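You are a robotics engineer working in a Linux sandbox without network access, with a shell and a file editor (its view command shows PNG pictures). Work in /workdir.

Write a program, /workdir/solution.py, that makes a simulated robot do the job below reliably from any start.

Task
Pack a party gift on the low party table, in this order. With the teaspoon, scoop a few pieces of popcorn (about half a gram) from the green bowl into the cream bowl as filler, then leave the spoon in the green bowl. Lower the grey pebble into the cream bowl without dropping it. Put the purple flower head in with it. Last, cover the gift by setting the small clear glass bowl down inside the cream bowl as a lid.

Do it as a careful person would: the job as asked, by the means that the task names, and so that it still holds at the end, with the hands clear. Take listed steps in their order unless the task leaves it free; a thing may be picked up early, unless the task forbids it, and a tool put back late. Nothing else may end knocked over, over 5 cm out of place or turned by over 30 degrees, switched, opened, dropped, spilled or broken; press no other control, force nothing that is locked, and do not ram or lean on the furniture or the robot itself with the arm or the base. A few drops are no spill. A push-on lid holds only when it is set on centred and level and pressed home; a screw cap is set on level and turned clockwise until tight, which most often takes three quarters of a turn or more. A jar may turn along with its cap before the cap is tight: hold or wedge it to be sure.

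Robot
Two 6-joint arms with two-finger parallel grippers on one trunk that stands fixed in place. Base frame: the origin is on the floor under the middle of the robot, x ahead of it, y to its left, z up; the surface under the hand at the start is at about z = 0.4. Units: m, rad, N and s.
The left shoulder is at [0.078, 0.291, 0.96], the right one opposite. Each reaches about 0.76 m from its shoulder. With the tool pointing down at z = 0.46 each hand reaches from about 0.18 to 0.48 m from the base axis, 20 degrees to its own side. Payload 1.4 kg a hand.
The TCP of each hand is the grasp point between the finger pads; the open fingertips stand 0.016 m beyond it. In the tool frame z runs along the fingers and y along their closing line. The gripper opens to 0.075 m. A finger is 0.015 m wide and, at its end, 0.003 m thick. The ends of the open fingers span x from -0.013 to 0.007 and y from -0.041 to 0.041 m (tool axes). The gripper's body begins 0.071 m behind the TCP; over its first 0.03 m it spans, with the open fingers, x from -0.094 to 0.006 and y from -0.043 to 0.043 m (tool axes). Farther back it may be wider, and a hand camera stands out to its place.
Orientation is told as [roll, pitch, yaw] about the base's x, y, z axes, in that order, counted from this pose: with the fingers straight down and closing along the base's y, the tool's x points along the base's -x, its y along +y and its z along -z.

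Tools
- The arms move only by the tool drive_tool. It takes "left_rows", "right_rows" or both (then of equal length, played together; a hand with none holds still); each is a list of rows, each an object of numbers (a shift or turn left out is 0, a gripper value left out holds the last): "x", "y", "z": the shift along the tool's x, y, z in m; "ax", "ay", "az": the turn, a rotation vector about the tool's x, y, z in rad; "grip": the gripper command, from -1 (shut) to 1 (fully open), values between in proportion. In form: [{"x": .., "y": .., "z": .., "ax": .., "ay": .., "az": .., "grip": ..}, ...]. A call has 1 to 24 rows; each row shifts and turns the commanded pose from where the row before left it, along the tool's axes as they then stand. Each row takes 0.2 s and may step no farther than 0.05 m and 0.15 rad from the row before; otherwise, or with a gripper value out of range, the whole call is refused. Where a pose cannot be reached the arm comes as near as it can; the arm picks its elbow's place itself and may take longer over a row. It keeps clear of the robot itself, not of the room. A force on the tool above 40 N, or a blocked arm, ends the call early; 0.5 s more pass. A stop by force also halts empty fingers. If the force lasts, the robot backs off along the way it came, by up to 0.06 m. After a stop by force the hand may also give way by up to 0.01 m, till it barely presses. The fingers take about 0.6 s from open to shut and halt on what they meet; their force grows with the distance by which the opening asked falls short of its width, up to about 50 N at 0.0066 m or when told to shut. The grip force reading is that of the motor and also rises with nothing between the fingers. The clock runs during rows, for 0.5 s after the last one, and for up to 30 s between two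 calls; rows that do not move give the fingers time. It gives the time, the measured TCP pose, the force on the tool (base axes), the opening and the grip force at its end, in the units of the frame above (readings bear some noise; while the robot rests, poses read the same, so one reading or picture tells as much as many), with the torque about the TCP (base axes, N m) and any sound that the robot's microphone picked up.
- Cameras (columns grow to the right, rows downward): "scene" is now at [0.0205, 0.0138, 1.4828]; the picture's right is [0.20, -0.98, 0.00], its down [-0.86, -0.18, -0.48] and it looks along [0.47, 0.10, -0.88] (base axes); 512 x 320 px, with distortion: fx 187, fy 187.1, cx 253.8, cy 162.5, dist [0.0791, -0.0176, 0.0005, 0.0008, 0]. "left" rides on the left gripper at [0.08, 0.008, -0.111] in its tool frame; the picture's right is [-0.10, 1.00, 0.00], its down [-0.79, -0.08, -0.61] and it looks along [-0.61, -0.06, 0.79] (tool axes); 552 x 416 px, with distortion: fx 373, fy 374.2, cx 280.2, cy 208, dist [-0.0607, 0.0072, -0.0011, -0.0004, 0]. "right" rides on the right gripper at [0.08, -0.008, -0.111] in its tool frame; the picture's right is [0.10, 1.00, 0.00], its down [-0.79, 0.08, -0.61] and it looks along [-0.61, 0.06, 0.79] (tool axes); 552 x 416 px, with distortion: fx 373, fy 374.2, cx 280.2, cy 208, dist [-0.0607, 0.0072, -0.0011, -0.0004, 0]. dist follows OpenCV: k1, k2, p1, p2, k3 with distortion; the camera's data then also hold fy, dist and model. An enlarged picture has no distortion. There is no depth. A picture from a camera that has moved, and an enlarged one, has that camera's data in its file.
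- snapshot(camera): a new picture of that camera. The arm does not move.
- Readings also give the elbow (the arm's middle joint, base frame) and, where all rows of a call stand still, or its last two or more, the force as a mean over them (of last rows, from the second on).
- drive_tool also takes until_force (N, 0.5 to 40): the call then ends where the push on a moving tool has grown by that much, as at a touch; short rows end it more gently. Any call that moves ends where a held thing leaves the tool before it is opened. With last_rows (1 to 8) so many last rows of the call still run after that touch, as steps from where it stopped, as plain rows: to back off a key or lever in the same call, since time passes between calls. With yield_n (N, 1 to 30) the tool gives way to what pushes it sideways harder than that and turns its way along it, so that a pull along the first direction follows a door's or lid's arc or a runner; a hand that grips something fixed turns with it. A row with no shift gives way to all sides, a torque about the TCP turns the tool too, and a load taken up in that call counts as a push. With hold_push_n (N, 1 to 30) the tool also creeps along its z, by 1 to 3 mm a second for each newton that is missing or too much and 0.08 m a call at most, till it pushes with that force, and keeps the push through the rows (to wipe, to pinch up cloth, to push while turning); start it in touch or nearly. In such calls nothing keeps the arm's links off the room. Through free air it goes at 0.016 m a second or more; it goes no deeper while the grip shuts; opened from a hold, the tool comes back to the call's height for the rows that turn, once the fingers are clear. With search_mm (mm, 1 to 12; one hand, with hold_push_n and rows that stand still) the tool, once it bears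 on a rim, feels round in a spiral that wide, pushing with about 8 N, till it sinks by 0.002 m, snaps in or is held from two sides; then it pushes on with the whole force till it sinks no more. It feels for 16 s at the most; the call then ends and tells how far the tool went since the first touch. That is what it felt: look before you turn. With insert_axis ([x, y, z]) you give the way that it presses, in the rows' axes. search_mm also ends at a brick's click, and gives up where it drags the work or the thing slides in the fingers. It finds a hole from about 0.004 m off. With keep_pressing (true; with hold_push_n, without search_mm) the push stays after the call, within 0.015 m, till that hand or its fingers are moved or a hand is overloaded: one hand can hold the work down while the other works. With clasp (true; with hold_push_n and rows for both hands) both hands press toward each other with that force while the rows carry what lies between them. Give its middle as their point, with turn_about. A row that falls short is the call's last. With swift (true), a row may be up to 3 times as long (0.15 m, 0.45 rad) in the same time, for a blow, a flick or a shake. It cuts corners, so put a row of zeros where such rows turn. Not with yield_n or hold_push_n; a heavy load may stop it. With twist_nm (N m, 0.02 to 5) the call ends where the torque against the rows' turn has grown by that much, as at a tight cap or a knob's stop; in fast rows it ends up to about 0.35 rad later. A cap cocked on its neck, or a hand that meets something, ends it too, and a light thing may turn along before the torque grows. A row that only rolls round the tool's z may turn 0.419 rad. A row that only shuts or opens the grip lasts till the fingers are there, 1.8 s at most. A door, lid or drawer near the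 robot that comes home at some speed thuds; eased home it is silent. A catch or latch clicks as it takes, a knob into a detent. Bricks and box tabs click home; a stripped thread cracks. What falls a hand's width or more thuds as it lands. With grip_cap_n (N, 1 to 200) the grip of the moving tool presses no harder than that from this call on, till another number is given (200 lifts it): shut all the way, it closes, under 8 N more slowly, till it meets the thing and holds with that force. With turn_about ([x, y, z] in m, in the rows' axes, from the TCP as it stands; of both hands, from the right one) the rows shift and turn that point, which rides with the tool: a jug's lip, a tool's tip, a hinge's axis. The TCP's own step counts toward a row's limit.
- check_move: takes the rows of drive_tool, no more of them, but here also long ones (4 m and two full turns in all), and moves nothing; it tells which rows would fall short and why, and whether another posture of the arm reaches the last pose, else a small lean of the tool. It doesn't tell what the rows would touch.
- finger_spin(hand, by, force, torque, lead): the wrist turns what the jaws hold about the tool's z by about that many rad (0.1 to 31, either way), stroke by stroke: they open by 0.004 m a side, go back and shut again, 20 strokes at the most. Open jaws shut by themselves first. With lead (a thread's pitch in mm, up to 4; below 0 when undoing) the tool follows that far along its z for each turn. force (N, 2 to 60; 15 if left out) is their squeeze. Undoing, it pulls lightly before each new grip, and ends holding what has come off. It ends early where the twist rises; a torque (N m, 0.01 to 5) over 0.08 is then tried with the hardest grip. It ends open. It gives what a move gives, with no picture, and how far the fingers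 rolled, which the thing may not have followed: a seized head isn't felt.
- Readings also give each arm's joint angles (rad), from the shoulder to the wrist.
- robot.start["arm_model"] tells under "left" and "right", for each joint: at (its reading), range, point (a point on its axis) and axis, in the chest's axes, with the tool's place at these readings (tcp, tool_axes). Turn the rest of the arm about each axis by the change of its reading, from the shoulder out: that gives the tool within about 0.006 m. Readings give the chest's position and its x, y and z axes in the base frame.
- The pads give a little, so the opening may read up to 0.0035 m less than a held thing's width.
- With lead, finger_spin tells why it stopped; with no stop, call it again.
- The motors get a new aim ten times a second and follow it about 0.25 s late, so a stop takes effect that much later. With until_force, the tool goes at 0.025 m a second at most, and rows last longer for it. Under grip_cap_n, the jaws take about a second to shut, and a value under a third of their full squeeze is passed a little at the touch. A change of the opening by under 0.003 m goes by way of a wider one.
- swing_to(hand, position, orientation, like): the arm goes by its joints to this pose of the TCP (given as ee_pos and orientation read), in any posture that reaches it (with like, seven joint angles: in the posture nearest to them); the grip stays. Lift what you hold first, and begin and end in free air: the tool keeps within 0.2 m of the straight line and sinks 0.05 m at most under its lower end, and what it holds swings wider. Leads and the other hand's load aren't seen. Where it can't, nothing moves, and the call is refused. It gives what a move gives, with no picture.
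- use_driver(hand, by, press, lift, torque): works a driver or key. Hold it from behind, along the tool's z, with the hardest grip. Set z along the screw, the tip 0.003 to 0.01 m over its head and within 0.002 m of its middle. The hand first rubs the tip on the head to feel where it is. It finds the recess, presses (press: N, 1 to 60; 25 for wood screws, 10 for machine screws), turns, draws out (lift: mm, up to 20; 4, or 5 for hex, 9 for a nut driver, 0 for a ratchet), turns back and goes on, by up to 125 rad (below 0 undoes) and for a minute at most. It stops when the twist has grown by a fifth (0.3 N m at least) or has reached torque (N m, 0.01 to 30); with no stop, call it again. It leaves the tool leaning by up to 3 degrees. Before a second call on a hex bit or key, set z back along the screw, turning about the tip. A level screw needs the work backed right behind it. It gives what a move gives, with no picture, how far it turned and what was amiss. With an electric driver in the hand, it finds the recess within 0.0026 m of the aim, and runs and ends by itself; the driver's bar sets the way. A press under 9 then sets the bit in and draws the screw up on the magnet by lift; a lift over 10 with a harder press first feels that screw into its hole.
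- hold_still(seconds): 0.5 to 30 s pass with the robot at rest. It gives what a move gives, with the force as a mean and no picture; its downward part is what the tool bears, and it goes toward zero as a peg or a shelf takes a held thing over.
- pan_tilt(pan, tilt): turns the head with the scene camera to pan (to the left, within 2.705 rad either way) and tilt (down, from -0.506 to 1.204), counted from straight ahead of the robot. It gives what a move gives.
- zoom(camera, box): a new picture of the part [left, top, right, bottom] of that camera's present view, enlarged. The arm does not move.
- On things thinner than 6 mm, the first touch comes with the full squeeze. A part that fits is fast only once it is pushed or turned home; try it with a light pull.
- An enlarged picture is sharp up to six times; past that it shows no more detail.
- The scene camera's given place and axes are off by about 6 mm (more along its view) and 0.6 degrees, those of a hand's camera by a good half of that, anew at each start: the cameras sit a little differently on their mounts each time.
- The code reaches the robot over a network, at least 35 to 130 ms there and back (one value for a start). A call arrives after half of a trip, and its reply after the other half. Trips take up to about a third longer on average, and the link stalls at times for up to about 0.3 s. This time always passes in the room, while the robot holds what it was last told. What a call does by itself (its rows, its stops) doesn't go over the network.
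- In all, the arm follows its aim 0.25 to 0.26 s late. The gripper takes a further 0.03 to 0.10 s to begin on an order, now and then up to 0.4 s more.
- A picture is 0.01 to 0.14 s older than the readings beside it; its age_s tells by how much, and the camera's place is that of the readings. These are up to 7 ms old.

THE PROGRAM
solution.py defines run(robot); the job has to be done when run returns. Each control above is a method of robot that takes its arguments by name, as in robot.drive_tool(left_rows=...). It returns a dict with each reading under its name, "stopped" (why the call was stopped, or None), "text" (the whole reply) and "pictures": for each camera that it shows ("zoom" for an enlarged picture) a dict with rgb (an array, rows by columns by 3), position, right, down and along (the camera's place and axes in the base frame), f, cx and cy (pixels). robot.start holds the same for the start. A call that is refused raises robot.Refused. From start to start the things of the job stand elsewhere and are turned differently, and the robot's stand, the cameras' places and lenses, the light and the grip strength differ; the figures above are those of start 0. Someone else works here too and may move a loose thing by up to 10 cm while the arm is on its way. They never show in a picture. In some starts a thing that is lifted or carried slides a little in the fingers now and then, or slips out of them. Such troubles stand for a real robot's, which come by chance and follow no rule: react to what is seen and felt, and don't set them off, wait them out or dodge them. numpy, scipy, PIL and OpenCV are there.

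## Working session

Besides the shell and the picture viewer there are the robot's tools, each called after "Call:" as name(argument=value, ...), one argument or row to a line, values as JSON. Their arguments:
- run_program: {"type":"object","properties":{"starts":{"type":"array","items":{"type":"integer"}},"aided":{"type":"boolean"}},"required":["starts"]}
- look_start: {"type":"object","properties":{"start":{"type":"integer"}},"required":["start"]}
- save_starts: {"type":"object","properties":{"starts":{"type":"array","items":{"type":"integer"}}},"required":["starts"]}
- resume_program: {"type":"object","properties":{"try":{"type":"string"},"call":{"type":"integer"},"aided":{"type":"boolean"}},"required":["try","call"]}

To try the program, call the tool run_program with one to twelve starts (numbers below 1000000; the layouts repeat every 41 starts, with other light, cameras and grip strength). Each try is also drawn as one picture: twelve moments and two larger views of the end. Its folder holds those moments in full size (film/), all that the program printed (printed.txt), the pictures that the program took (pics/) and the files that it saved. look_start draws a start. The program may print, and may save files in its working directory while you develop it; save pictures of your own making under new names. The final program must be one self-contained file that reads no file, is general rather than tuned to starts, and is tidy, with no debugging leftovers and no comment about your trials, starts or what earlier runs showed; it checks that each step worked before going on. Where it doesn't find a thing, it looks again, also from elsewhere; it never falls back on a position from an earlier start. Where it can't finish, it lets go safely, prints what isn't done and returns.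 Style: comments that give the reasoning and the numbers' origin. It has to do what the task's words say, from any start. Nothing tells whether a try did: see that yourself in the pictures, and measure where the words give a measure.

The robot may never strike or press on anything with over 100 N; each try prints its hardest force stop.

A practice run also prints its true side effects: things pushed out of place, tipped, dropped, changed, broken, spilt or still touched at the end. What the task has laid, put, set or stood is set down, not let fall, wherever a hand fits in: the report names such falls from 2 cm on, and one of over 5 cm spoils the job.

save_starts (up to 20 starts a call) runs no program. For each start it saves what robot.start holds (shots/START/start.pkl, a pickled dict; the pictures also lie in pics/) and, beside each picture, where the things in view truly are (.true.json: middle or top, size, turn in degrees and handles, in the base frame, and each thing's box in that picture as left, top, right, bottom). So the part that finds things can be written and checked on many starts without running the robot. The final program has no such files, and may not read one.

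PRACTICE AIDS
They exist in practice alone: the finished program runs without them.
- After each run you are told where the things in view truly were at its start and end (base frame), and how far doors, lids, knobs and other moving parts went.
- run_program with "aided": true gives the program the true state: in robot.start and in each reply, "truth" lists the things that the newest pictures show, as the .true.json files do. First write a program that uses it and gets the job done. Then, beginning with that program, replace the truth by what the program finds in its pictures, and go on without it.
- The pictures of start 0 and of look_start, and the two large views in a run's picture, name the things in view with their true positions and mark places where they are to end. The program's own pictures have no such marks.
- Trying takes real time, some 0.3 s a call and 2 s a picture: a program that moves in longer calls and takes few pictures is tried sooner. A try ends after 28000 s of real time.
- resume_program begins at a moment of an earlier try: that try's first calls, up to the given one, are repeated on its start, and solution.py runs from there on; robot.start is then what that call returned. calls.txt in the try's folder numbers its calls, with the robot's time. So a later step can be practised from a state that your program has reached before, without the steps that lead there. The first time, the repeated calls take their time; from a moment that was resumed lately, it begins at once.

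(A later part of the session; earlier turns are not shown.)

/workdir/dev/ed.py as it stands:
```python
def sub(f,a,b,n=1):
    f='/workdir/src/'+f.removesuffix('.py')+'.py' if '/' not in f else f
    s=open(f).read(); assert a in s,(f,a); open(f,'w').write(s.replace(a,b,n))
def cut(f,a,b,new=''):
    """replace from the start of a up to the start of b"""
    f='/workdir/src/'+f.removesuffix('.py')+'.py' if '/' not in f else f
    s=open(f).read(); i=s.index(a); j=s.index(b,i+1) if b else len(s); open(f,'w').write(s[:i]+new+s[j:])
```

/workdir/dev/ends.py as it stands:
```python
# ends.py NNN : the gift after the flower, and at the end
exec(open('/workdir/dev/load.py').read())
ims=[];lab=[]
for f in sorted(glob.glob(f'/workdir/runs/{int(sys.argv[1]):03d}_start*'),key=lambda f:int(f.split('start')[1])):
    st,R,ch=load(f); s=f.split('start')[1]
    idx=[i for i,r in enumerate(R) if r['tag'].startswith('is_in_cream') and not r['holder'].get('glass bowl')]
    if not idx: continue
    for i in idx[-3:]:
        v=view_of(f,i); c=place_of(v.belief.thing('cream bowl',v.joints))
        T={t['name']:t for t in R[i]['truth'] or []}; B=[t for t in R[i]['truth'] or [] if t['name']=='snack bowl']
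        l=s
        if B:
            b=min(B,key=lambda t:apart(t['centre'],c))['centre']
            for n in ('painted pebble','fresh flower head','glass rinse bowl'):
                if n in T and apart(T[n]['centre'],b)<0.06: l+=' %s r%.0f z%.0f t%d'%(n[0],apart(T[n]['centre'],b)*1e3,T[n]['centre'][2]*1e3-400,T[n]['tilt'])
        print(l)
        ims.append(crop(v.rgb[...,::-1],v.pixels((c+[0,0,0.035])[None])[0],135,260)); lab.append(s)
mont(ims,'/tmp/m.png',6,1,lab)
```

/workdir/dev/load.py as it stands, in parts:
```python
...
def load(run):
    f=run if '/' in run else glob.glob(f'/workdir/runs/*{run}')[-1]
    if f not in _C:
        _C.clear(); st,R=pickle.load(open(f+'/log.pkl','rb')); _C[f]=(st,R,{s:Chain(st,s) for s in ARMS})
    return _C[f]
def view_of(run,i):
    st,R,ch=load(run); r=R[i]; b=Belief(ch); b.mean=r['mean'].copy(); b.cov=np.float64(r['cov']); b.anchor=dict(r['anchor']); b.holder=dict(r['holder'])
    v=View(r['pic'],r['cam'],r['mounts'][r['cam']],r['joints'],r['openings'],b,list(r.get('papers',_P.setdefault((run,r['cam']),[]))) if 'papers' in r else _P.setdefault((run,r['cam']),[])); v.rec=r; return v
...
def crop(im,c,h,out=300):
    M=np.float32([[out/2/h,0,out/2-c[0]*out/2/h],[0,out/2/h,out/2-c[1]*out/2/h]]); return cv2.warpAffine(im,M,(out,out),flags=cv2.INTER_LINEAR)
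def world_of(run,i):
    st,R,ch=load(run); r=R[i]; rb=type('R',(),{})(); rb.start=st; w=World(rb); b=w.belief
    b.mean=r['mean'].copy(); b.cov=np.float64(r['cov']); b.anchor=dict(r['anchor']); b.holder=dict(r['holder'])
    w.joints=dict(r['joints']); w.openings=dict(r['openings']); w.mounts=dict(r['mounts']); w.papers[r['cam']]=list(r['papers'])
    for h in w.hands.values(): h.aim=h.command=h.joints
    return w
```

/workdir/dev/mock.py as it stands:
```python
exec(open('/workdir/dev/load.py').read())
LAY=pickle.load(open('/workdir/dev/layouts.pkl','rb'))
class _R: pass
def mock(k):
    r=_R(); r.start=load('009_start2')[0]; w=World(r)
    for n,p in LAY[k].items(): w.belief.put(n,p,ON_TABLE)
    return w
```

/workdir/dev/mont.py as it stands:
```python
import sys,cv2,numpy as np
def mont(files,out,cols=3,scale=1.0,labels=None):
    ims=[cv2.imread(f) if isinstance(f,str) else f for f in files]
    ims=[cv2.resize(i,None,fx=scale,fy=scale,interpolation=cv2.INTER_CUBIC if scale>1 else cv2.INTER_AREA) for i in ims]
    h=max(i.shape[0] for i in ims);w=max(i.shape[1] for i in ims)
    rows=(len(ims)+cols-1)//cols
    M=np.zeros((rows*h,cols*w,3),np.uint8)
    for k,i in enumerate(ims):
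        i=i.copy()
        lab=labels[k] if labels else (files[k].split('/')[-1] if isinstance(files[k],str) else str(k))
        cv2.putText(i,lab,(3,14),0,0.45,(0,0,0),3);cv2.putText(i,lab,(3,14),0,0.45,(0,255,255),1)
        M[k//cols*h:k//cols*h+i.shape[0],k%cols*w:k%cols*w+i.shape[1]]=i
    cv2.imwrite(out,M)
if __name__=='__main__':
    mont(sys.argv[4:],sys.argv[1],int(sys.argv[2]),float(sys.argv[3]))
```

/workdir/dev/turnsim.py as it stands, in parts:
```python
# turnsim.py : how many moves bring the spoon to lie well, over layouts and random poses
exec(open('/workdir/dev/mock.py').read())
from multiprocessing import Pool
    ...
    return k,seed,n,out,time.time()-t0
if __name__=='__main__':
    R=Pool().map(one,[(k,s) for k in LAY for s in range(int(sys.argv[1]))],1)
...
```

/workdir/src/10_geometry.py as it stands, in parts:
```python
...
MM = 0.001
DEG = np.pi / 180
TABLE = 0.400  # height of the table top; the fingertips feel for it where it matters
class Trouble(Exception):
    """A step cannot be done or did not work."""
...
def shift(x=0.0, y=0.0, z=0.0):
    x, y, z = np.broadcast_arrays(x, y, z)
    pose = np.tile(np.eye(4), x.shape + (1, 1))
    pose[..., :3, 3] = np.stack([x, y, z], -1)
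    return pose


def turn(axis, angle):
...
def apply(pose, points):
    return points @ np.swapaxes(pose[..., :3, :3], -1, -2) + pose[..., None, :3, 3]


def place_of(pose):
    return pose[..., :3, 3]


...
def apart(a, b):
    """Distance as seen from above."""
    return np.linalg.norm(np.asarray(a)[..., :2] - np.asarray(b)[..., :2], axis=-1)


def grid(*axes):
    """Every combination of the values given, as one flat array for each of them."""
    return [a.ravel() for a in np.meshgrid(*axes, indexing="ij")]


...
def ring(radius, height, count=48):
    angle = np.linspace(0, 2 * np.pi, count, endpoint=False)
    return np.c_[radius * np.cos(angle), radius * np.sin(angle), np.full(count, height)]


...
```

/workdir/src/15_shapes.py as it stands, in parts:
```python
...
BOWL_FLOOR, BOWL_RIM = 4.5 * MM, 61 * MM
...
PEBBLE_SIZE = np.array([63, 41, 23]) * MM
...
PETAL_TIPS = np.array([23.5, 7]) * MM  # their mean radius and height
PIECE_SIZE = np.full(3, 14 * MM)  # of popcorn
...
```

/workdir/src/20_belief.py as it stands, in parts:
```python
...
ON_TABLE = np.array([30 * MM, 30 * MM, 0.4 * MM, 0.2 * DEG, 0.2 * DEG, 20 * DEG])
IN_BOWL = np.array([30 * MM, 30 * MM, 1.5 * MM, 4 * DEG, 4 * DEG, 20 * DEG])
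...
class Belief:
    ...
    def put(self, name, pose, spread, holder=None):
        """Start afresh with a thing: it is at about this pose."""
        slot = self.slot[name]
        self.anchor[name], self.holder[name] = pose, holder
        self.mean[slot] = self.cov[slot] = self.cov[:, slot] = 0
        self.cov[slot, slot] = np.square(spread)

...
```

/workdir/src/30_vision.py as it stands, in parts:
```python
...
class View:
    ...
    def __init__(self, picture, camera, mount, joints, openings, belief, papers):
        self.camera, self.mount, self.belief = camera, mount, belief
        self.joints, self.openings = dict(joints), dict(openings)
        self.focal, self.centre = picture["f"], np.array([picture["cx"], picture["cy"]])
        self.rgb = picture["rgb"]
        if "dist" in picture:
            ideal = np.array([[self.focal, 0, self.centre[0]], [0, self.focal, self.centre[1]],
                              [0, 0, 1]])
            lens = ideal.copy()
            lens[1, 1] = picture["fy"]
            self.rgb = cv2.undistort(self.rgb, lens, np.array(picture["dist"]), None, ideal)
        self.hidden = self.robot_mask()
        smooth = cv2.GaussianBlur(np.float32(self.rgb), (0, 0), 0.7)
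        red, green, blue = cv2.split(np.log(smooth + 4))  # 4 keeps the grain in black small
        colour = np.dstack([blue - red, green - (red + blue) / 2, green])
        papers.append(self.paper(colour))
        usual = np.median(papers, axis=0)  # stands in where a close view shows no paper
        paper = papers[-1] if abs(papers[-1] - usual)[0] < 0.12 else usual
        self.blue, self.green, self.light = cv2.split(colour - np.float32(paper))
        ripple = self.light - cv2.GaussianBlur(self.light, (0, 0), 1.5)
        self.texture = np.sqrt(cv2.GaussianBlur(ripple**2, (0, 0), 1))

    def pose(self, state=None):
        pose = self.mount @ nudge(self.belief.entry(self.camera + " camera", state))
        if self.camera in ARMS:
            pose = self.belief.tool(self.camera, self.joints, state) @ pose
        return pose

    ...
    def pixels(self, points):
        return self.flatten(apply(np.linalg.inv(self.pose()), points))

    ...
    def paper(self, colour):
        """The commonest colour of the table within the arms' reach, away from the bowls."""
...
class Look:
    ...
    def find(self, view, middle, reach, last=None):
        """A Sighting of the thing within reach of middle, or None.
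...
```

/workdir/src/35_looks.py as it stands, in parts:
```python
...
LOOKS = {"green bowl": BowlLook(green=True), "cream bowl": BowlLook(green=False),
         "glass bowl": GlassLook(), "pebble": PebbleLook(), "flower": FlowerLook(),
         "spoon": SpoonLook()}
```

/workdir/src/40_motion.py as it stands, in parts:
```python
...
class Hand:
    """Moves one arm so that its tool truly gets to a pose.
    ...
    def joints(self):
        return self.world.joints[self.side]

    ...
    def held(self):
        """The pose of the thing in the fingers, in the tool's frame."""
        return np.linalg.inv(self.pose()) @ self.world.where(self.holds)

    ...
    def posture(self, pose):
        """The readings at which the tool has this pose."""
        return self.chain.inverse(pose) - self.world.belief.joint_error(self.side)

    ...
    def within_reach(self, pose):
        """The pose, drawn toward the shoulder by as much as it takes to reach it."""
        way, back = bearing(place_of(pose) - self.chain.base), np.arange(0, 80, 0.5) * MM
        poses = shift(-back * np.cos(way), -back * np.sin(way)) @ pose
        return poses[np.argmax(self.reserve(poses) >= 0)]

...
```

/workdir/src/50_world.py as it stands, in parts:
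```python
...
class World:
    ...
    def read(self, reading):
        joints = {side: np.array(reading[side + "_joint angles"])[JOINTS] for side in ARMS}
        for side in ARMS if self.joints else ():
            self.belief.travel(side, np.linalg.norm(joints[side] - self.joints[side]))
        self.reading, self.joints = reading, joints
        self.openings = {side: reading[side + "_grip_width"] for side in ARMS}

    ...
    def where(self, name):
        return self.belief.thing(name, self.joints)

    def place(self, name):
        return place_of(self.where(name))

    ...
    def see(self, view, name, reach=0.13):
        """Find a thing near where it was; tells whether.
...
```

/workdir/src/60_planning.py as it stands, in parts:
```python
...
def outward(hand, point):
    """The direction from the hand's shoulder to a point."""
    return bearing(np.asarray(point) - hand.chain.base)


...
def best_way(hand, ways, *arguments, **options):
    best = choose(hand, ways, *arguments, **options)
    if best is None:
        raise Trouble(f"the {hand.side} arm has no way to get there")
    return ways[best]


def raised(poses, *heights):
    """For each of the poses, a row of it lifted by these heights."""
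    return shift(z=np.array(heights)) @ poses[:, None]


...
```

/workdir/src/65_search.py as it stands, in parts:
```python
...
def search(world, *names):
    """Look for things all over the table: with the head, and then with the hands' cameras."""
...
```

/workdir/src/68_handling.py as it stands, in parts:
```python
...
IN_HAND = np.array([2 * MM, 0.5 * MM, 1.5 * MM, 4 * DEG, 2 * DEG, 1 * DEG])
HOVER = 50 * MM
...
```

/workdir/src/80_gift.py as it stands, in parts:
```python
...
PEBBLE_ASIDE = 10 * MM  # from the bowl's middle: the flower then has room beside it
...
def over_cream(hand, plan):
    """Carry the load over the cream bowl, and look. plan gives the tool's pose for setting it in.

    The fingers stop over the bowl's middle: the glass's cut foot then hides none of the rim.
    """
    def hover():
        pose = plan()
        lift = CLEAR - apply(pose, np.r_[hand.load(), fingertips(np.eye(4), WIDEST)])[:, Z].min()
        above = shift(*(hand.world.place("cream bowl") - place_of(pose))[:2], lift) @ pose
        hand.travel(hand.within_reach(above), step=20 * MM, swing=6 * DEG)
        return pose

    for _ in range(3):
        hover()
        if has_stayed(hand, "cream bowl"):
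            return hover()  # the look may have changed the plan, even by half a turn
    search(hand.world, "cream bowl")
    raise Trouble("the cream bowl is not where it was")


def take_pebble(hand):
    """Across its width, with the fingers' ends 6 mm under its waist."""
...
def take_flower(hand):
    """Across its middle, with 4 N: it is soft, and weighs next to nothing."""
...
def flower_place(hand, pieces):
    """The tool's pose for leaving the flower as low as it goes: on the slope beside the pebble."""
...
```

View /tmp/m.png

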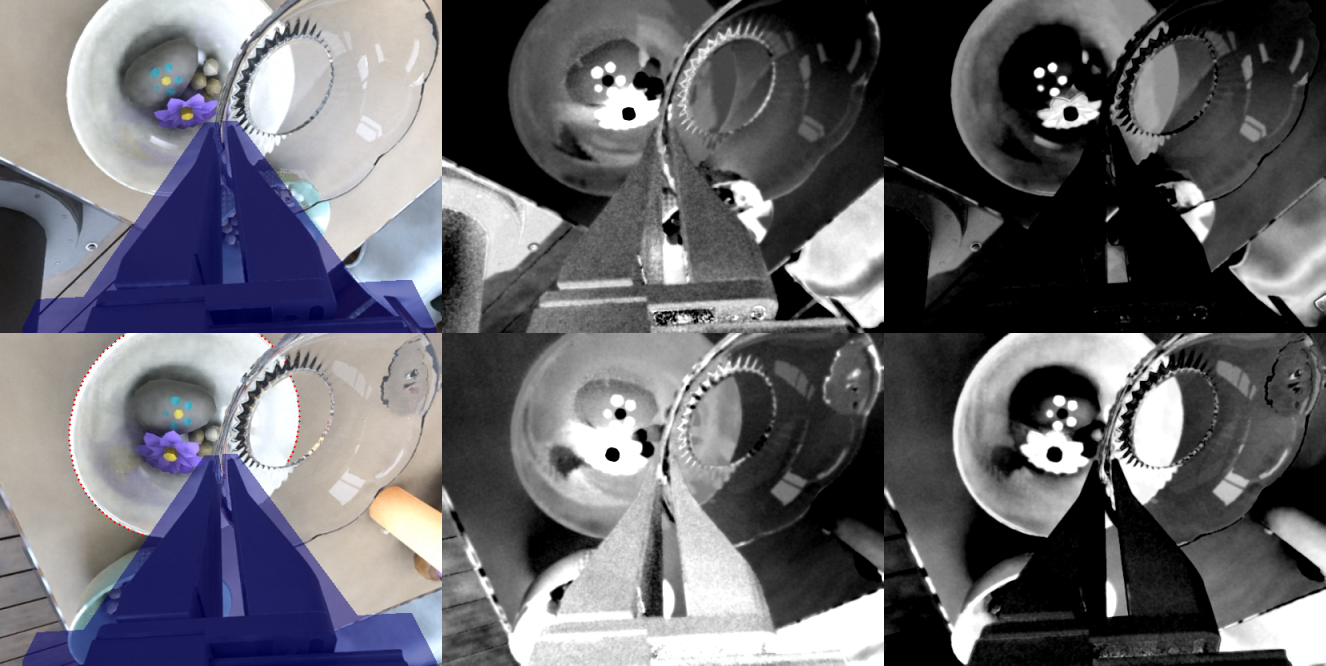

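```bash
cd /workdir && sed -n '/def robot_mask/,/^class Look/p' src/30_vision.py | head -60; cat > /tmp/t7.py <<'E'
exec(open('/workdir/dev/load.py').read())
for f in sorted(glob.glob('/workdir/runs/03[03]_start*')):
    st,R,ch=load(f); o=[]
    for i,r in enumerate(R):
        if r['cam']=='left' and r['holder'].get('glass bowl'):
            v=view_of(f,i); smooth = cv2.GaussianBlur(np.float32(v.rgb), (0, 0), 0.7); red, green, blue = cv2.split(np.log(smooth + 4))
            p=v.paper(np.dstack([blue - red, green - (red + blue) / 2, green])); o.append('%.2f/%.2f'%tuple((p-np.median(r['papers'],axis=0))[[0,2]]))
    print(f[-10:],*o,end=' | ')
E
python3 /tmp/t7.py
```

```text
    def robot_mask(self):
        """Pixels that either arm covers, with a margin for what is not known of its place."""
        mask = np.zeros(self.rgb.shape[:2], np.uint8)
        to_camera = np.linalg.inv(self.pose())
        for side in ARMS:
            true_joints = self.joints[side] + self.belief.joint_error(side)
            *bends, tool = self.belief.chains[side].links(true_joints)
            parts = [apply(tool, part) for part in hand_parts(side, self.openings[side])]
            if side == self.camera:
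                parts = parts[:3]
            else:
                cube = box(*[[-35, 35]] * 3)  # the links are about 7 cm thick
                ends = [place_of(bend) + cube for bend in bends] + [parts[3]]
                parts += [np.r_[a, b] for a, b in zip(ends, ends[1:])]
            for part in parts:
                part = apply(to_camera, part)
                if part[:, Z].min() > 0.02:
                    cv2.fillConvexPoly(mask, cv2.convexHull(np.int32(self.flatten(part))), 1)
        return cv2.dilate(mask, np.ones((11, 11), np.uint8)) > 0

    def paper(self, colour):
        """The commonest colour of the table within the arms' reach, away from the bowls."""
        xs, ys = grid(np.arange(0.34, 0.64, 0.004), np.arange(-0.34, 0.38, 0.004))
        points = np.c_[xs, ys, np.full(len(xs), TABLE)]
        for name in ("green bowl", "cream bowl"):
            if name in self.belief.anchor:
                points = points[apart(points, place_of(self.belief.thing(name, self.joints))) > 0.1]
        pixels = self.pixels(points)
        values = np.transpose([self.sample(channel, pixels) for channel in cv2.split(colour)])
        values = values[np.isfinite(values[:, 0])]
        if len(values) < 100:
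            values = colour[~self.hidden]
        scale = np.array([0.04, 0.02, 0.25])  # how much the paper itself varies
        values = values[::max(len(values) // 600, 1)]
        alike = np.linalg.norm((values[:, None] - values) / scale, axis=-1) < 1
        return values[alike[alike.sum(1).argmax()]].mean(0)


class Look:
tart123003 0.07/0.05 | tart205004 0.07/0.09 | tart287005 0.09/0.06 | tart369006 0.16/0.26 | start41000 0.12/0.11 | start41001 -0.01/0.00 | tart451007 0.08/0.11 | tart533008 0.07/0.08 | tart615009 0.09/0.11 | tart697012 -0.00/0.03 | tart779013 0.06/0.09 | start82002 0.09/0.10 | start82055 0.10/0.05 | start82097 0.07/0.08 | start82139 0.11/0.15 | start82181 0.07/0.04 | start82223 0.02/0.01 | start82265 0.11/0.08 | start82307 0.11/-0.00 | start82349 0.09/0.19 | start82391 0.07/0.15 | start82433 0.36/-0.06 | start82475 0.09/0.11 0.09/0.13 0.08/0.06 0.01/-0.09 | start82517 0.11/0.10 | 
```

```bash
cd /workdir && cat > /tmp/t7.py <<'E'
exec(open('/workdir/dev/load.py').read())
o=[]
for f in sorted(glob.glob('/workdir/runs/03[03]_start*')):
    st,R,ch=load(f)
    for i,r in enumerate(R):
        if r['cam']=='left' and r['holder'].get('glass bowl'):
            w=world_of(f,i); v=view_of(f,i); s=LOOKS['cream bowl'].find(v,w.place('cream bowl'),.13,w.where('cream bowl'))
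            o.append('%.0f/%.0f'%(s.share*100,1e3*apart(place_of(s.pose),w.place('cream bowl'))) if s else '--')
print(*o)
E
python3 /tmp/t7.py; python3 - <<'E'
exec(open('/workdir/dev/ed.py').read())
sub('30_vision','''        papers.append(self.paper(colour))
        usual = np.median(papers, axis=0)  # stands in where a close view shows no paper
''','''        if belief.holder.get("glass bowl") != camera:  # through the glass the paper is 0.1 bluer
            papers.append(self.paper(colour))
        usual = np.median(papers, axis=0)  # stands in where a close view shows no paper
''')
E
python3 /tmp/t7.py; grep -n holder src/20_belief.py
```

```text
81/7 86/4 69/7 89/6 74/4 89/4 80/5 79/2 81/4 93/6 80/4 87/4 84/7 80/4 60/2 86/3 93/3 76/5 49/5 88/2 77/2 84/4 -- -- -- 86/5 49/5
88/7 87/3 87/6 88/6 86/3 89/4 84/5 87/2 86/4 93/6 83/3 87/4 87/6 88/3 86/2 87/3 93/3 80/5 80/4 88/2 85/1 84/4 70/5 -- -- -- 84/4
40:        self.anchor = {}  # a thing's pose, in the base frame or in its holder's tool frame
41:        self.holder = {}
54:        return self.tool(self.holder[name], joints, state) @ pose if self.holder[name] else pose
56:    def put(self, name, pose, spread, holder=None):
59:        self.anchor[name], self.holder[name] = pose, holder
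```

```bash
cd /workdir && python3 - <<'E'
exec(open('/workdir/dev/ed.py').read())
sub('80_gift','''            return hover()  # the look may have changed the plan, even by half a turn
    search(hand.world, "cream bowl")
    raise Trouble("the cream bowl is not where it was")
''','''            break
    else:
        search(hand.world, "cream bowl")
    return hover()  # the look may have changed the plan, even by half a turn
''')
E
sed -n '/^def take_glass/,$p' src/80_gift.py | sed -n '15,$p'; ls runs/033_start82055/film
```

```text
def off_lane(hand, flowers, things):
    """How far each of the things is from the lane that the hand needs to each of the flowers.

    Far out the hand lies flat, and takes up 20 cm from the flower toward the shoulder.
    A bowl 12 cm off that line is well out of its way.
    """
    lanes = apply(shift(*flowers.T) @ turn(Z, outward(hand, flowers)),
                  np.outer(np.linspace(-0.2, 0, 21), [1, 0, 0]))
    return np.minimum(apart(lanes[:, :, None], things).min(1), 0.12)


def spots_for_glass(hand):
    """The places near the glass that have bare paper for its foot, and room for its rim."""
    world, glass = hand.world, hand.world.place("glass bowl")
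    park(hand)
    view = world.view("scene", glass, 0.45)
    spots = glass + np.transpose(grid(np.arange(-8, 4), np.arange(-15, 16), [0])) * 10 * MM
    foot = spots[:, None] + np.r_[ring(20 * MM, 0, 8), ring(40 * MM, 0, 24)]
    bare = view.sample(cv2.medianBlur(view.bare(), 5), view.pixels(foot)) > 0.5
    bare |= (apart(foot, glass) < 80 * MM) | (apart(foot, world.place("flower")) < 35 * MM)
    room = world.room(spots[:, None] + SKINS["glass bowl"], ["glass bowl"])
    return spots[bare.all(1) & ((room > 8 * MM) | (apart(spots, glass) < 5 * MM))]


def rake_flower(hand, goal):
    """Draw the flower to goal with the foot of the held glass, which reaches 5 cm past the fingers.

    The foot is tipped over the flower's far edge, so that it hooks and need not rely on friction.
    """
    flower = hand.world.place("flower")
    aside, pitch, yaw = grid(np.arange(-30, 31, 10) * DEG, np.arange(0, 21, 2.5) * DEG,
                             np.arange(0, 360, 10) * DEG)
    glass = (turn(Z, bearing(flower - goal) + aside) @ shift(PETAL_TIPS[0] + 8 * MM, 0, 3 * MM)
             @ turn(Y, pitch) @ shift(-GLASS_WALL[0, 0]) @ turn(Z, yaw))
    ends = shift(*np.transpose([flower, goal, flower + [0, 0, HOVER]]))
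    way = best_way(hand, ends @ (glass @ np.linalg.inv(hand.held()))[:, None],
                   0.5 * abs(aside) - 3 * pitch, hand.opening, hand.load())
    hand.travel(way[2], step=20 * MM, swing=6 * DEG)
    sink_to(hand, way[0], above=14 * MM)
    hand.feel_down(26 * MM)
    hand.move(shift(*goal - flower) @ hand.aimed_pose(), step=5 * MM, touching=True)
    hand.rise(HOVER, step=8 * MM)
    hand.world.settle("flower", shift(*goal))


def make_way(hand):
    """Bring the flower within reach, and the glass out of the hand's way to it."""
    world = hand.world
    spots = spots_for_glass(hand)
    take_glass(hand)
    for _ in range(3):
        flower = world.place("flower")
        if apart(flower, hand.chain.base) < 0.5:  # the arm can grasp it up to 0.505 m
            break
        way = outward(hand, flower) + np.arange(-8, 9) * DEG
        goals = np.c_[hand.chain.base[:2] + 0.48 * np.c_[np.cos(way), np.sin(way)], TABLE + 0 * way]
        merit = (off_lane(hand, goals, spots).max(1)
                 + off_lane(hand, goals, world.place("cream bowl"))[:, 0]
                 + np.minimum(world.inland(goals), 0.05) - 0.2 * apart(goals, flower))
        rake_flower(hand, goals[merit.argmax()])
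        hand.travel(shift(-0.12) @ hand.pose(), step=20 * MM, swing=6 * DEG)
        if not world.see(world.view("scene", flower, 0.35), "flower"):
            break
    merit = (off_lane(hand, world.place("flower")[None], spots)[0]
             - 0.1 * apart(spots, spots.mean(0)))
    poses = shift(*spots[merit.argmax()]) @ turn(Z, np.arange(0, 360, 5) * DEG)
    tools = poses @ np.linalg.inv(hand.held())
    change = np.linalg.norm(hand.posture(tools) - hand.joints, axis=-1)
    set_down(hand, best_way(hand, raised(tools, 0, -5 * MM), change, 28 * MM)[0] @ hand.held())


def take_flower(hand):
    """Across its middle, with 4 N: it is soft, and weighs next to nothing."""
    world, opening = hand.world, FLOWER_SIZE[Y] + 20 * MM
    for _ in range(3):
        inspect(hand, "flower")
        aside, lean = grid(np.arange(-90, 91, 15) * DEG, np.arange(10, 46, 5) * DEG)
        way = outward(hand, world.place("flower")) + aside
        # It is the low, rear corner of a leaning finger that has to meet the flower's middle.
        grasps = turn(Z, way) @ shift(7 * MM * np.tan(lean)) @ pinch(
            aimed(0.0, lean), opening, FLOWER_SIZE * [0, 0, 0.5])
        grasp = best_grasp(hand, "flower", grasps, 0.3 * abs(aside) + 0.3 * abs(lean - 25 * DEG),
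                           opening, least_room=4 * MM)
        if grasp is not None:
            touch_down(hand, "flower", grasp, opening)
            hand.rise(2 * MM)  # the paper would hold back fingers that shut so gently
            return take(hand, "flower", grasp, 4, 30 * MM, 54 * MM)
        make_way(hand)
    raise Trouble("the flower is out of reach")


def filling(world, points, pieces):
    """The height of what lies under points in the cream bowl, or within 2 mm of that."""
    bowl = world.place("cream bowl")
    height = bowl[Z] + CREAM.inside(apart(points, bowl) + 2 * MM)
    domes = [(world.where("pebble"), PEBBLE_SIZE)]
    domes += [(shift(*bowl + [*piece[:2], CREAM.inside(apart(piece, [0, 0]))]), PIECE_SIZE)
              for piece in pieces]
    for pose, size in domes:
        local = apply(np.linalg.inv(pose), points)[..., :2] / (size[:2] / 2 + 2 * MM)
        dome = 1 - np.sum(local**2, -1)
        top = pose[Z, 3] + size[Z] / 2 * (1 + np.sqrt(np.maximum(dome, 0)))
        height = np.where(dome > 0, np.maximum(height, top), height)
    return height


def flower_place(hand, pieces):
    """The tool's pose for leaving the flower as low as it goes: on the slope beside the pebble."""
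    world, opening = hand.world, hand.opening + 8 * MM
    side, radius, tilt, yaw = grid(np.arange(0, 360, 15) * DEG, MM * np.array([30, 34]),
                                   np.array([0, 12, 24, 36]) * DEG, np.arange(0, 360, 20) * DEG)
    poses = (shift(*world.place("cream bowl")) @ turn(Z, side) @ shift(radius) @ turn(Y, -tilt)
             @ turn(Z, yaw - side))
    tools = poses @ np.linalg.inv(hand.held())
    points = np.concatenate([apply(poses, SKINS["flower"]), fingertips(tools, opening)], 1)
    lift = (filling(world, points, pieces) - points[..., Z]).max(-1) + 1 * MM
    # What counts most is what lies under its middle, for there it sinks when it is let go.
    under = filling(world, points[:, :16], pieces).mean(-1) - poses[:, Z, 3]
    return best_way(hand, raised(shift(z=lift) @ tools, 0, HOVER), 150 * under + 50 * lift, opening,
                    least_room=0)[0]


def put_flower(world):
    hand = world.hands["left"]
    if has_flower(hand):
        return
    pieces = popcorn_in_cream(world) - world.place("cream bowl")
    if not hand.holds:
        take_flower(hand)
    sink_to(hand, over_cream(hand, lambda: flower_place(hand, pieces)), above=0)
    let_go(hand, 10 * MM)
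    if not has_flower(hand):
        raise Trouble("the flower is not in the cream bowl")


def lid_place(hand):
    """The tool's pose for setting the glass on the pebble, in the middle of the cream bowl."""
    world = hand.world
    foot = world.ground("glass bowl", world.place("cream bowl"))
    tools = turn(Z, np.arange(0, 360, 10) * DEG) @ np.linalg.inv(hand.held())
    # There are 7 mm between the two bowls all round; the outer finger gets 3 mm more.
    tools = shift(*(foot - place_of(tools) * [1, 1, 0] * 3 / 60).T) @ tools
    change = np.linalg.norm(hand.posture(tools) - hand.joints, axis=-1)
    return best_way(hand, raised(tools, 0, HOVER), 0.2 * change, 0, least_room=-5 * MM)[0]


def set_lid(world):
    hand = world.hands["left"]
    if not hand.holds:
        take_glass(hand)
    sink_to(hand, over_cream(hand, lambda: lid_place(hand)), above=10 * MM)
    if not hand.feel_down(24 * MM):
        raise Trouble("the glass bowl did not come to rest")
    let_go(hand, 9 * MM)
    if not is_in_cream(hand, "glass bowl", within=20 * MM):
        raise Trouble("the glass bowl is not inside the cream bowl")
    park(hand)
00_0s.png
01_19s.png
02_52s.png
03_74s.png
04_99s.png
05_124s.png
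06_176s.png
07_224s.png
08_281s.png
09_347s.png
10_463s.png
11_568s.png
```

View /workdir/runs/033_start82055/film.png

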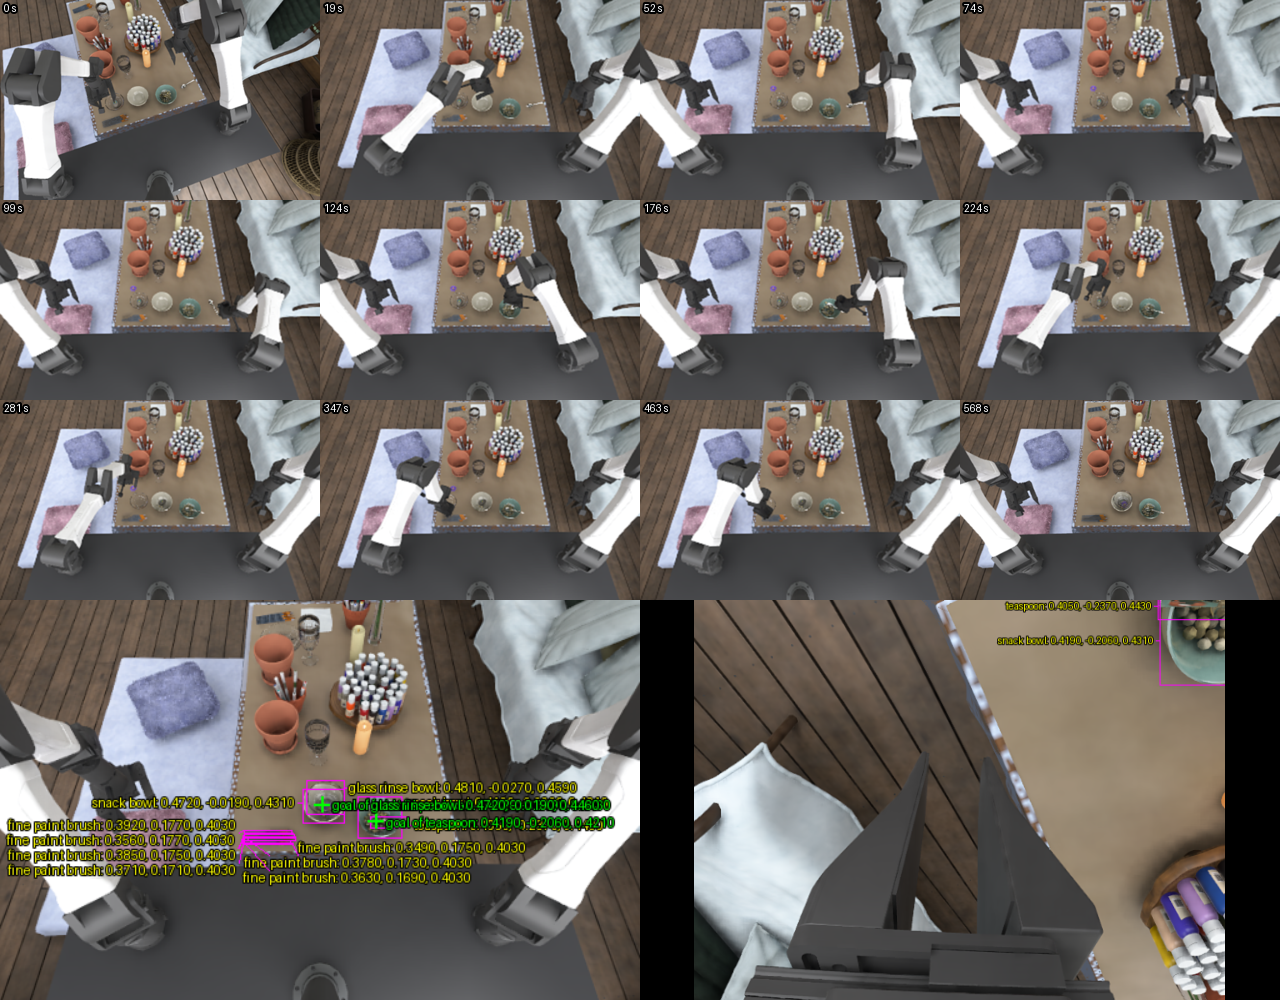

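```bash
cd /workdir && sed -n '/FLOWER_SIZE/,+0p;/PETAL/,+0p;/PEBBLE_SIZE/,+0p;/GLASS_WALL/,+1p;/BOWL_/,+0p' src/15_shapes.py; cat > dev/flo.py <<'E'
# flo.py NNN : the head's view after the flower was let go, with the planned place
exec(open('/workdir/dev/load.py').read())
import re
ims=[];lab=[]
for f in [f for n in sys.argv[1].split(',') for f in sorted(glob.glob(f'/workdir/runs/{int(n):03d}_start*'),key=lambda f:int(f.split('start')[1]))]:
    st,R,ch=load(f); L=open(f+'/log.txt').read()
    pl=re.findall(r'PLAN flower r (\d+) tilt (\d+) z (\d+) \[(.*)\]',L)
    if not pl: continue
    pl=pl[-1]; p=np.array(pl[3].split(),float)*MM
    i=[i for i,r in enumerate(R) if r['tag'].endswith('has_flower')][-1]; w=world_of(f,i); v=view_of(f,i); v.belief=w.belief; w.see(v,'cream bowl'); c=w.place('cream bowl')
    load_=re.findall(r'TOUCH \w+ tip \S+ load (\S+)',L)[-1]
    im=v.rgb[...,::-1].copy()
    for q in v.pixels(c+p+ring(.023,.008,24)): cv2.circle(im,(int(q[0]),int(q[1])),1,(0,0,255),-1)
    for q in v.pixels(apply(w.where('pebble'),ring(1,0,24)*PEBBLE_SIZE/2+[0,0,.011])): cv2.circle(im,(int(q[0]),int(q[1])),1,(0,255,0),-1)
    s=v.focal/np.linalg.norm(c-place_of(v.pose()))
    ims.append(crop(im,v.pixels(c[None]+[0,0,.03])[0],.07*s,255)); lab.append('%s r%s t%s z%s lid %s'%(f.split('start')[1],*pl[:3],load_))
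mont(ims,'/tmp/m.png',6,1,lab)
E
python3 dev/flo.py 30,33
```

```text
BOWL_WALL = MM * np.array([(28, 1), (46.4, 10), (54.6, 20), (59, 30), (64.6, 40), (69.2, 50),
BOWL_LIP = MM * np.array([(72.2, 57), (71.6, 58.7), (70, 59.5)])
GLASS_WALL = MM * np.array([(28, 0), (43, 9), (53, 21), (59, 32), (62, 39)])
BOWL_FLOOR, BOWL_RIM = 4.5 * MM, 61 * MM
BOWL_FLOOR, BOWL_RIM = 4.5 * MM, 61 * MM
PEBBLE_SIZE = np.array([63, 41, 23]) * MM
FLOWER_SIZE = np.array([48, 48, 12]) * MM
PETAL_TIPS = np.array([23.5, 7]) * MM  # their mean radius and height
SKINS = {"spoon": spoon_skin(), "pebble": ellipsoid(PEBBLE_SIZE),
         "flower": np.concatenate([ring(r * PETAL_TIPS[0], 0, 16) for r in (0.3, 0.7, 1)]),
         "glass bowl": np.concatenate([ring(*level) for level in GLASS_WALL])}

VESSELS = {"green bowl": Vessel(BOWL_WALL, BOWL_FLOOR), "cream bowl": Vessel(BOWL_WALL, BOWL_FLOOR),
           "glass bowl": Vessel(GLASS_WALL, GLASS_FLOOR)}
```

View /tmp/m.png

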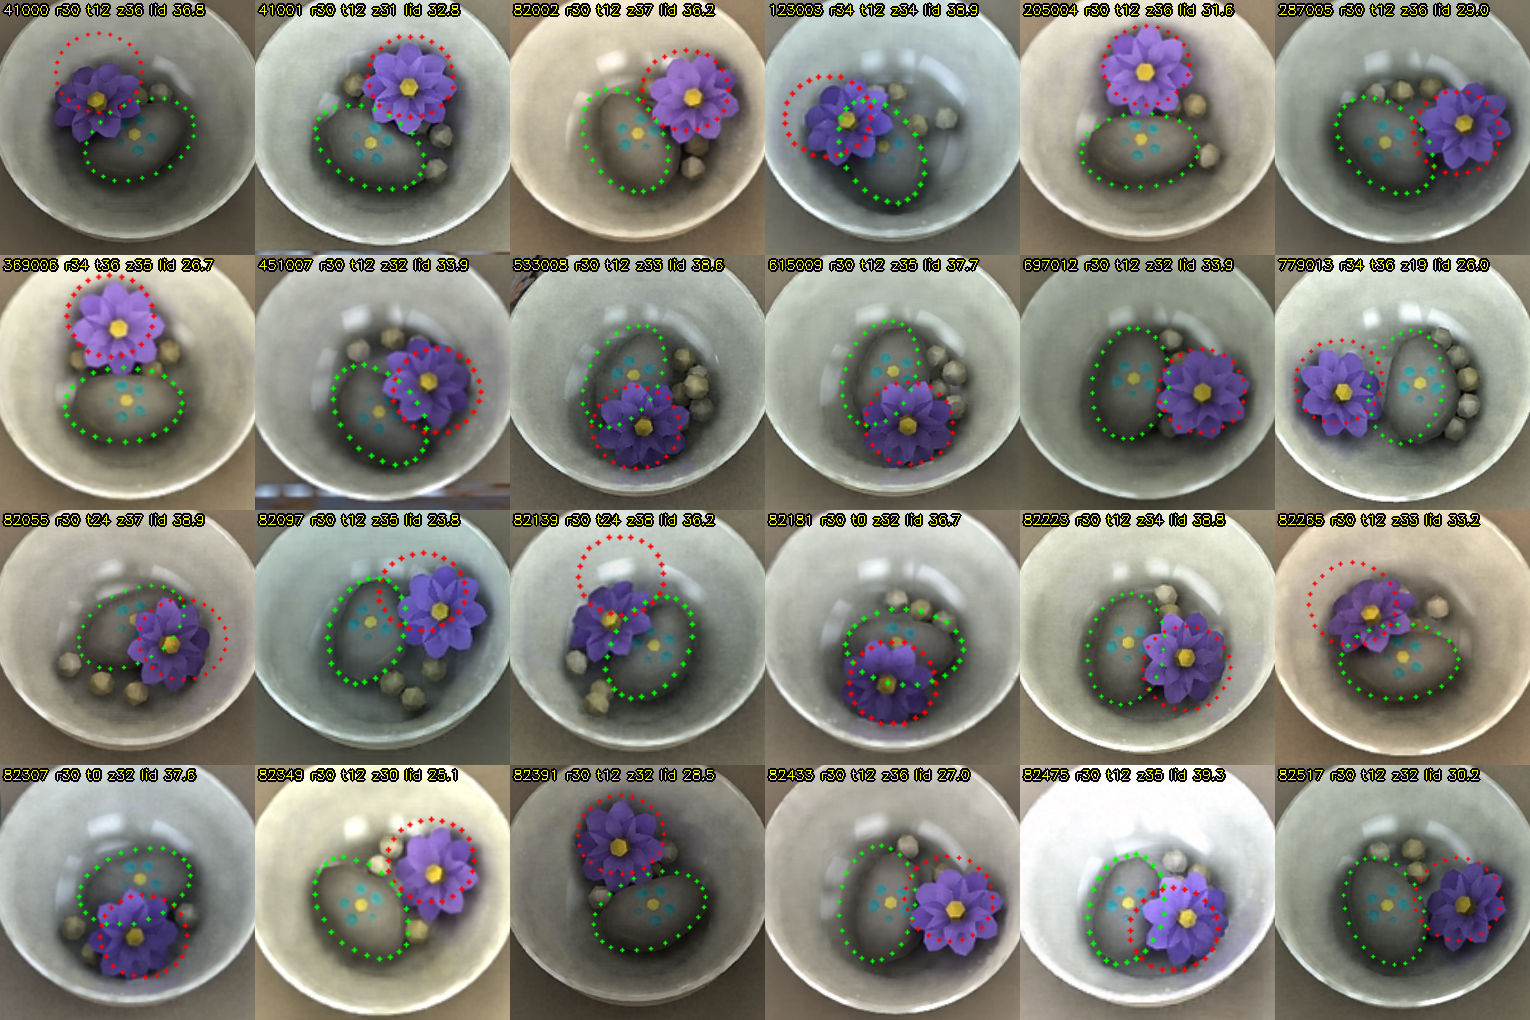

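```bash
cd /workdir && for n in 26 27 28 29; do python3 dev/ends.py $n | grep ' g r' ; done | awk '{printf "%s | ", $0} END{print ""}' | fold -w 200
```

```text
4 p r3 z15 t0 f r27 z29 t8 g r11 z57 t10 | 6 p r5 z15 t0 f r35 z31 t17 g r10 z51 t16 | 7 p r8 z15 t0 f r23 z25 t16 g r6 z55 t6 | 10 p r13 z15 t0 f r23 z24 t16 g r6 z55 t7 | 13 p r16 z15 t0 f r27 z24 t
5 g r6 z48 t5 | 14 p r15 z15 t0 f r24 z23 t11 g r10 z53 t5 | 15 p r2 z15 t0 f r40 z26 t43 g r5 z47 t4 | 17 p r20 z15 t0 f r26 z18 t159 g r1 z46 t13 | 18 p r12 z15 t0 f r28 z26 t7 g r10 z50 t7 | 10 p r
12 z15 t0 f r33 z21 t32 g r9 z48 t5 | 19 p r14 z15 t0 f r20 z19 t23 g r6 z53 t6 | 20 p r15 z15 t0 f r22 z23 t21 g r8 z56 t9 | 21 p r3 z15 t0 f r25 z26 t13 g r8 z56 t7 | 22 p r12 z15 t0 f r30 z21 t24 g
 r4 z47 t3 | 24 p r7 z15 t0 f r34 z23 t29 g r5 z47 t1 | 25 p r13 z15 t0 f r29 z24 t11 g r5 z48 t5 | 26 p r10 z15 t0 f r25 z25 t12 g r7 z54 t6 | 27 p r14 z15 t0 f r35 z25 t30 g r7 z47 t5 | 11 p r14 z15
 t0 f r26 z23 t4 g r10 z49 t4 | 28 p r12 z15 t0 f r25 z25 t11 g r8 z54 t3 | 29 p r11 z15 t0 f r30 z27 t11 g r0 z49 t11 | 31 p r4 z15 t0 f r36 z28 t23 g r9 z50 t12 | 31 p r4 z15 t0 f r36 z28 t23 g r8 z
50 t12 | 32 p r5 z15 t0 f r36 z25 t29 g r8 z48 t8 | 33 p r16 z15 t0 f r34 z24 t36 g r10 z47 t8 | 34 p r6 z15 t0 f r38 z23 t38 g r8 z47 t2 | 35 p r16 z15 t0 f r20 z20 t25 g r10 z55 t1 | 36 p r7 z15 t0 
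f r39 z24 t45 g r3 z47 t10 | 32 p r4 z15 t0 f r26 z27 t13 g r11 z57 t4 | 37 p r6 z15 t0 f r27 z26 t13 g r12 z57 t8 | 38 p r6 z15 t0 f r26 z27 t12 g r6 z56 t7 | 39 p r6 z15 t0 f r37 z24 t35 g r8 z48 t4
 | 
```

```bash
cd /workdir && cat > dev/giftsim.py <<'E'
# giftsim.py : planned gap between the flower's middle and the pebble, over layouts and random popcorn
exec(open('/workdir/dev/mock.py').read())
from multiprocessing import Pool
if len(sys.argv)>2: exec(open(sys.argv[2]).read())
G={}
def inspect(*a): pass
def come_down(hand,name,g,opening,above=0): hand.aim=hand.world.joints['left']=hand.posture(hand.within_reach(hand.world.where(name)@g))
def touch_down(*a): come_down(*a)
def take(hand,name,g,*a):
    hand.world.belief.put(name,np.linalg.inv(g),IN_HAND,hand.side); hand.world.openings[hand.side]={'pebble':.039,'flower':.046}[name]
def make_way(hand):
    w=hand.world; a=w.place('flower'); az=outward(hand,a); w.belief.put('flower',shift(*hand.chain.base[:2]+.48*np.array([np.cos(az),np.sin(az)]),TABLE),ON_TABLE); w.belief.put('glass bowl',shift(.4,.6,TABLE),ON_TABLE)
Hand.rise=lambda *a,**k: None
def one(job):
    k,seed=job; rng=np.random.default_rng(seed*100+k); w=mock(k); h=w.hands['left']; c=w.place('cream bowl')
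    mid=rng.normal(0,.013,2)+[.008,-.005]; P=[]
    while len(P)<3:
        p=mid+rng.normal(0,.011,2)
        if apart(p,[0,0])<.036 and all(apart(p,q)>.013 for q in P): P.append(p)
        elif rng.random()<.02: mid*=.8
    pieces=np.c_[P,np.zeros(3)]
    try:
        take_pebble(h); A=pebble_place(h,pieces)@h.held(); w.belief.put('pebble',A,IN_BOWL)
        under=np.linalg.norm(apply(np.linalg.inv(A),pieces+c)[:,:2]/(PEBBLE_SIZE+PIECE_SIZE)[:2]*2,axis=1).min()
        take_flower(h); F=flower_place(h,pieces)@h.held()
    except Trouble as e: return k,np.nan,np.nan,np.nan,np.nan,np.nan
    gap=apart(apply(A,ring(1,0,72)*PEBBLE_SIZE/2),place_of(F)).min()*(1 if np.linalg.norm(apply(np.linalg.inv(A),place_of(F)[None])[0,:2]/PEBBLE_SIZE[:2]*2)>1 else -1)
    return k,gap*1e3,apart(place_of(A),c)*1e3,under,(F[2,3]-.4)*1e3,apart(c,h.chain.base)*1e3
if __name__=='__main__':
    R=np.array(Pool().map(one,[(k,s) for k in LAY for s in range(int(sys.argv[1]))],1))
    print('fail',np.isnan(R[:,1]).sum(),'of',len(R),'gap',np.nanpercentile(R[:,1],[5,15,25,50,75]),'aside',np.nanpercentile(R[:,2],[10,50,90]),'under',np.nanpercentile(R[:,3],[10,25,50]),'z',np.nanpercentile(R[:,4],[10,50,90]))
    print('gap<15 by distance',[(d,int(np.sum((R[:,1]<15)&(abs(R[:,5]-d)<15))),int(np.sum(abs(R[:,5]-d)<15))) for d in range(360,560,30)])
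E
export OMP_NUM_THREADS=1; time python3 dev/giftsim.py 3
cat > /tmp/v1.py <<'E'
def pebble_place(hand, pieces):
    yaw, aside, ahead = grid(np.arange(0, 360, 10) * DEG,
                             np.array([-1, -0.6, 0.6, 1]) * PEBBLE_ASIDE, np.array([-6, 0, 6]) * MM)
    poses = turn(Z, yaw) @ shift(ahead, aside, BOWL_FLOOR)
    local = apply(np.linalg.inv(poses), pieces)[..., :2]
    under_pebble = 1 - np.linalg.norm(local / (PEBBLE_SIZE + PIECE_SIZE)[:2] * 2, axis=-1)
    flower = np.c_[0 * aside, -np.sign(aside) * (PEBBLE_SIZE[Y] / 2 + PETAL_TIPS[0])]
    under_flower = 1 - apart(local, flower[:, None]) / (PETAL_TIPS[0] + PIECE_SIZE[X] / 2)
    poses = shift(*hand.world.place("cream bowl")) @ poses
    far = apart(place_of(poses @ shift(*flower.T)), hand.chain.base) - 0.48
    cost = ((4 * np.maximum(under_pebble, 0) + 0.5 * np.maximum(under_flower, 0)).sum(1)
            - 120 * abs(aside) + 20 * abs(ahead) + 40 * np.maximum(far, 0))
    tools = poses @ np.linalg.inv(hand.held())
    return best_way(hand, raised(tools, 0, HOVER), cost, hand.opening + 6 * MM,
                    least_room=-3 * MM)[0]
E
python3 dev/giftsim.py 3 /tmp/v1.py
```

```text
fail 0 of 120 gap [ 9.87 10.92 12.98 17.83 19.47] aside [10.   11.66 11.66] under [0.33 0.52 0.67] z [29.02 31.47 34.64]
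gap<15 by distance [(360, 1, 3), (390, 1, 9), (420, 6, 24), (450, 5, 18), (480, 10, 39), (510, 14, 27), (540, 0, 0)]
fail 0 of 120 gap [ 9.87 10.76 11.94 17.83 19.47] aside [11.66 11.66 11.66] under [0.33 0.48 0.66] z [29.03 31.59 33.66]
gap<15 by distance [(360, 1, 3), (390, 1, 9), (420, 6, 24), (450, 5, 18), (480, 11, 39), (510, 17, 27), (540, 0, 0)]
real	0m17.704s
user	0m31.341s
sys	0m1.903s
```

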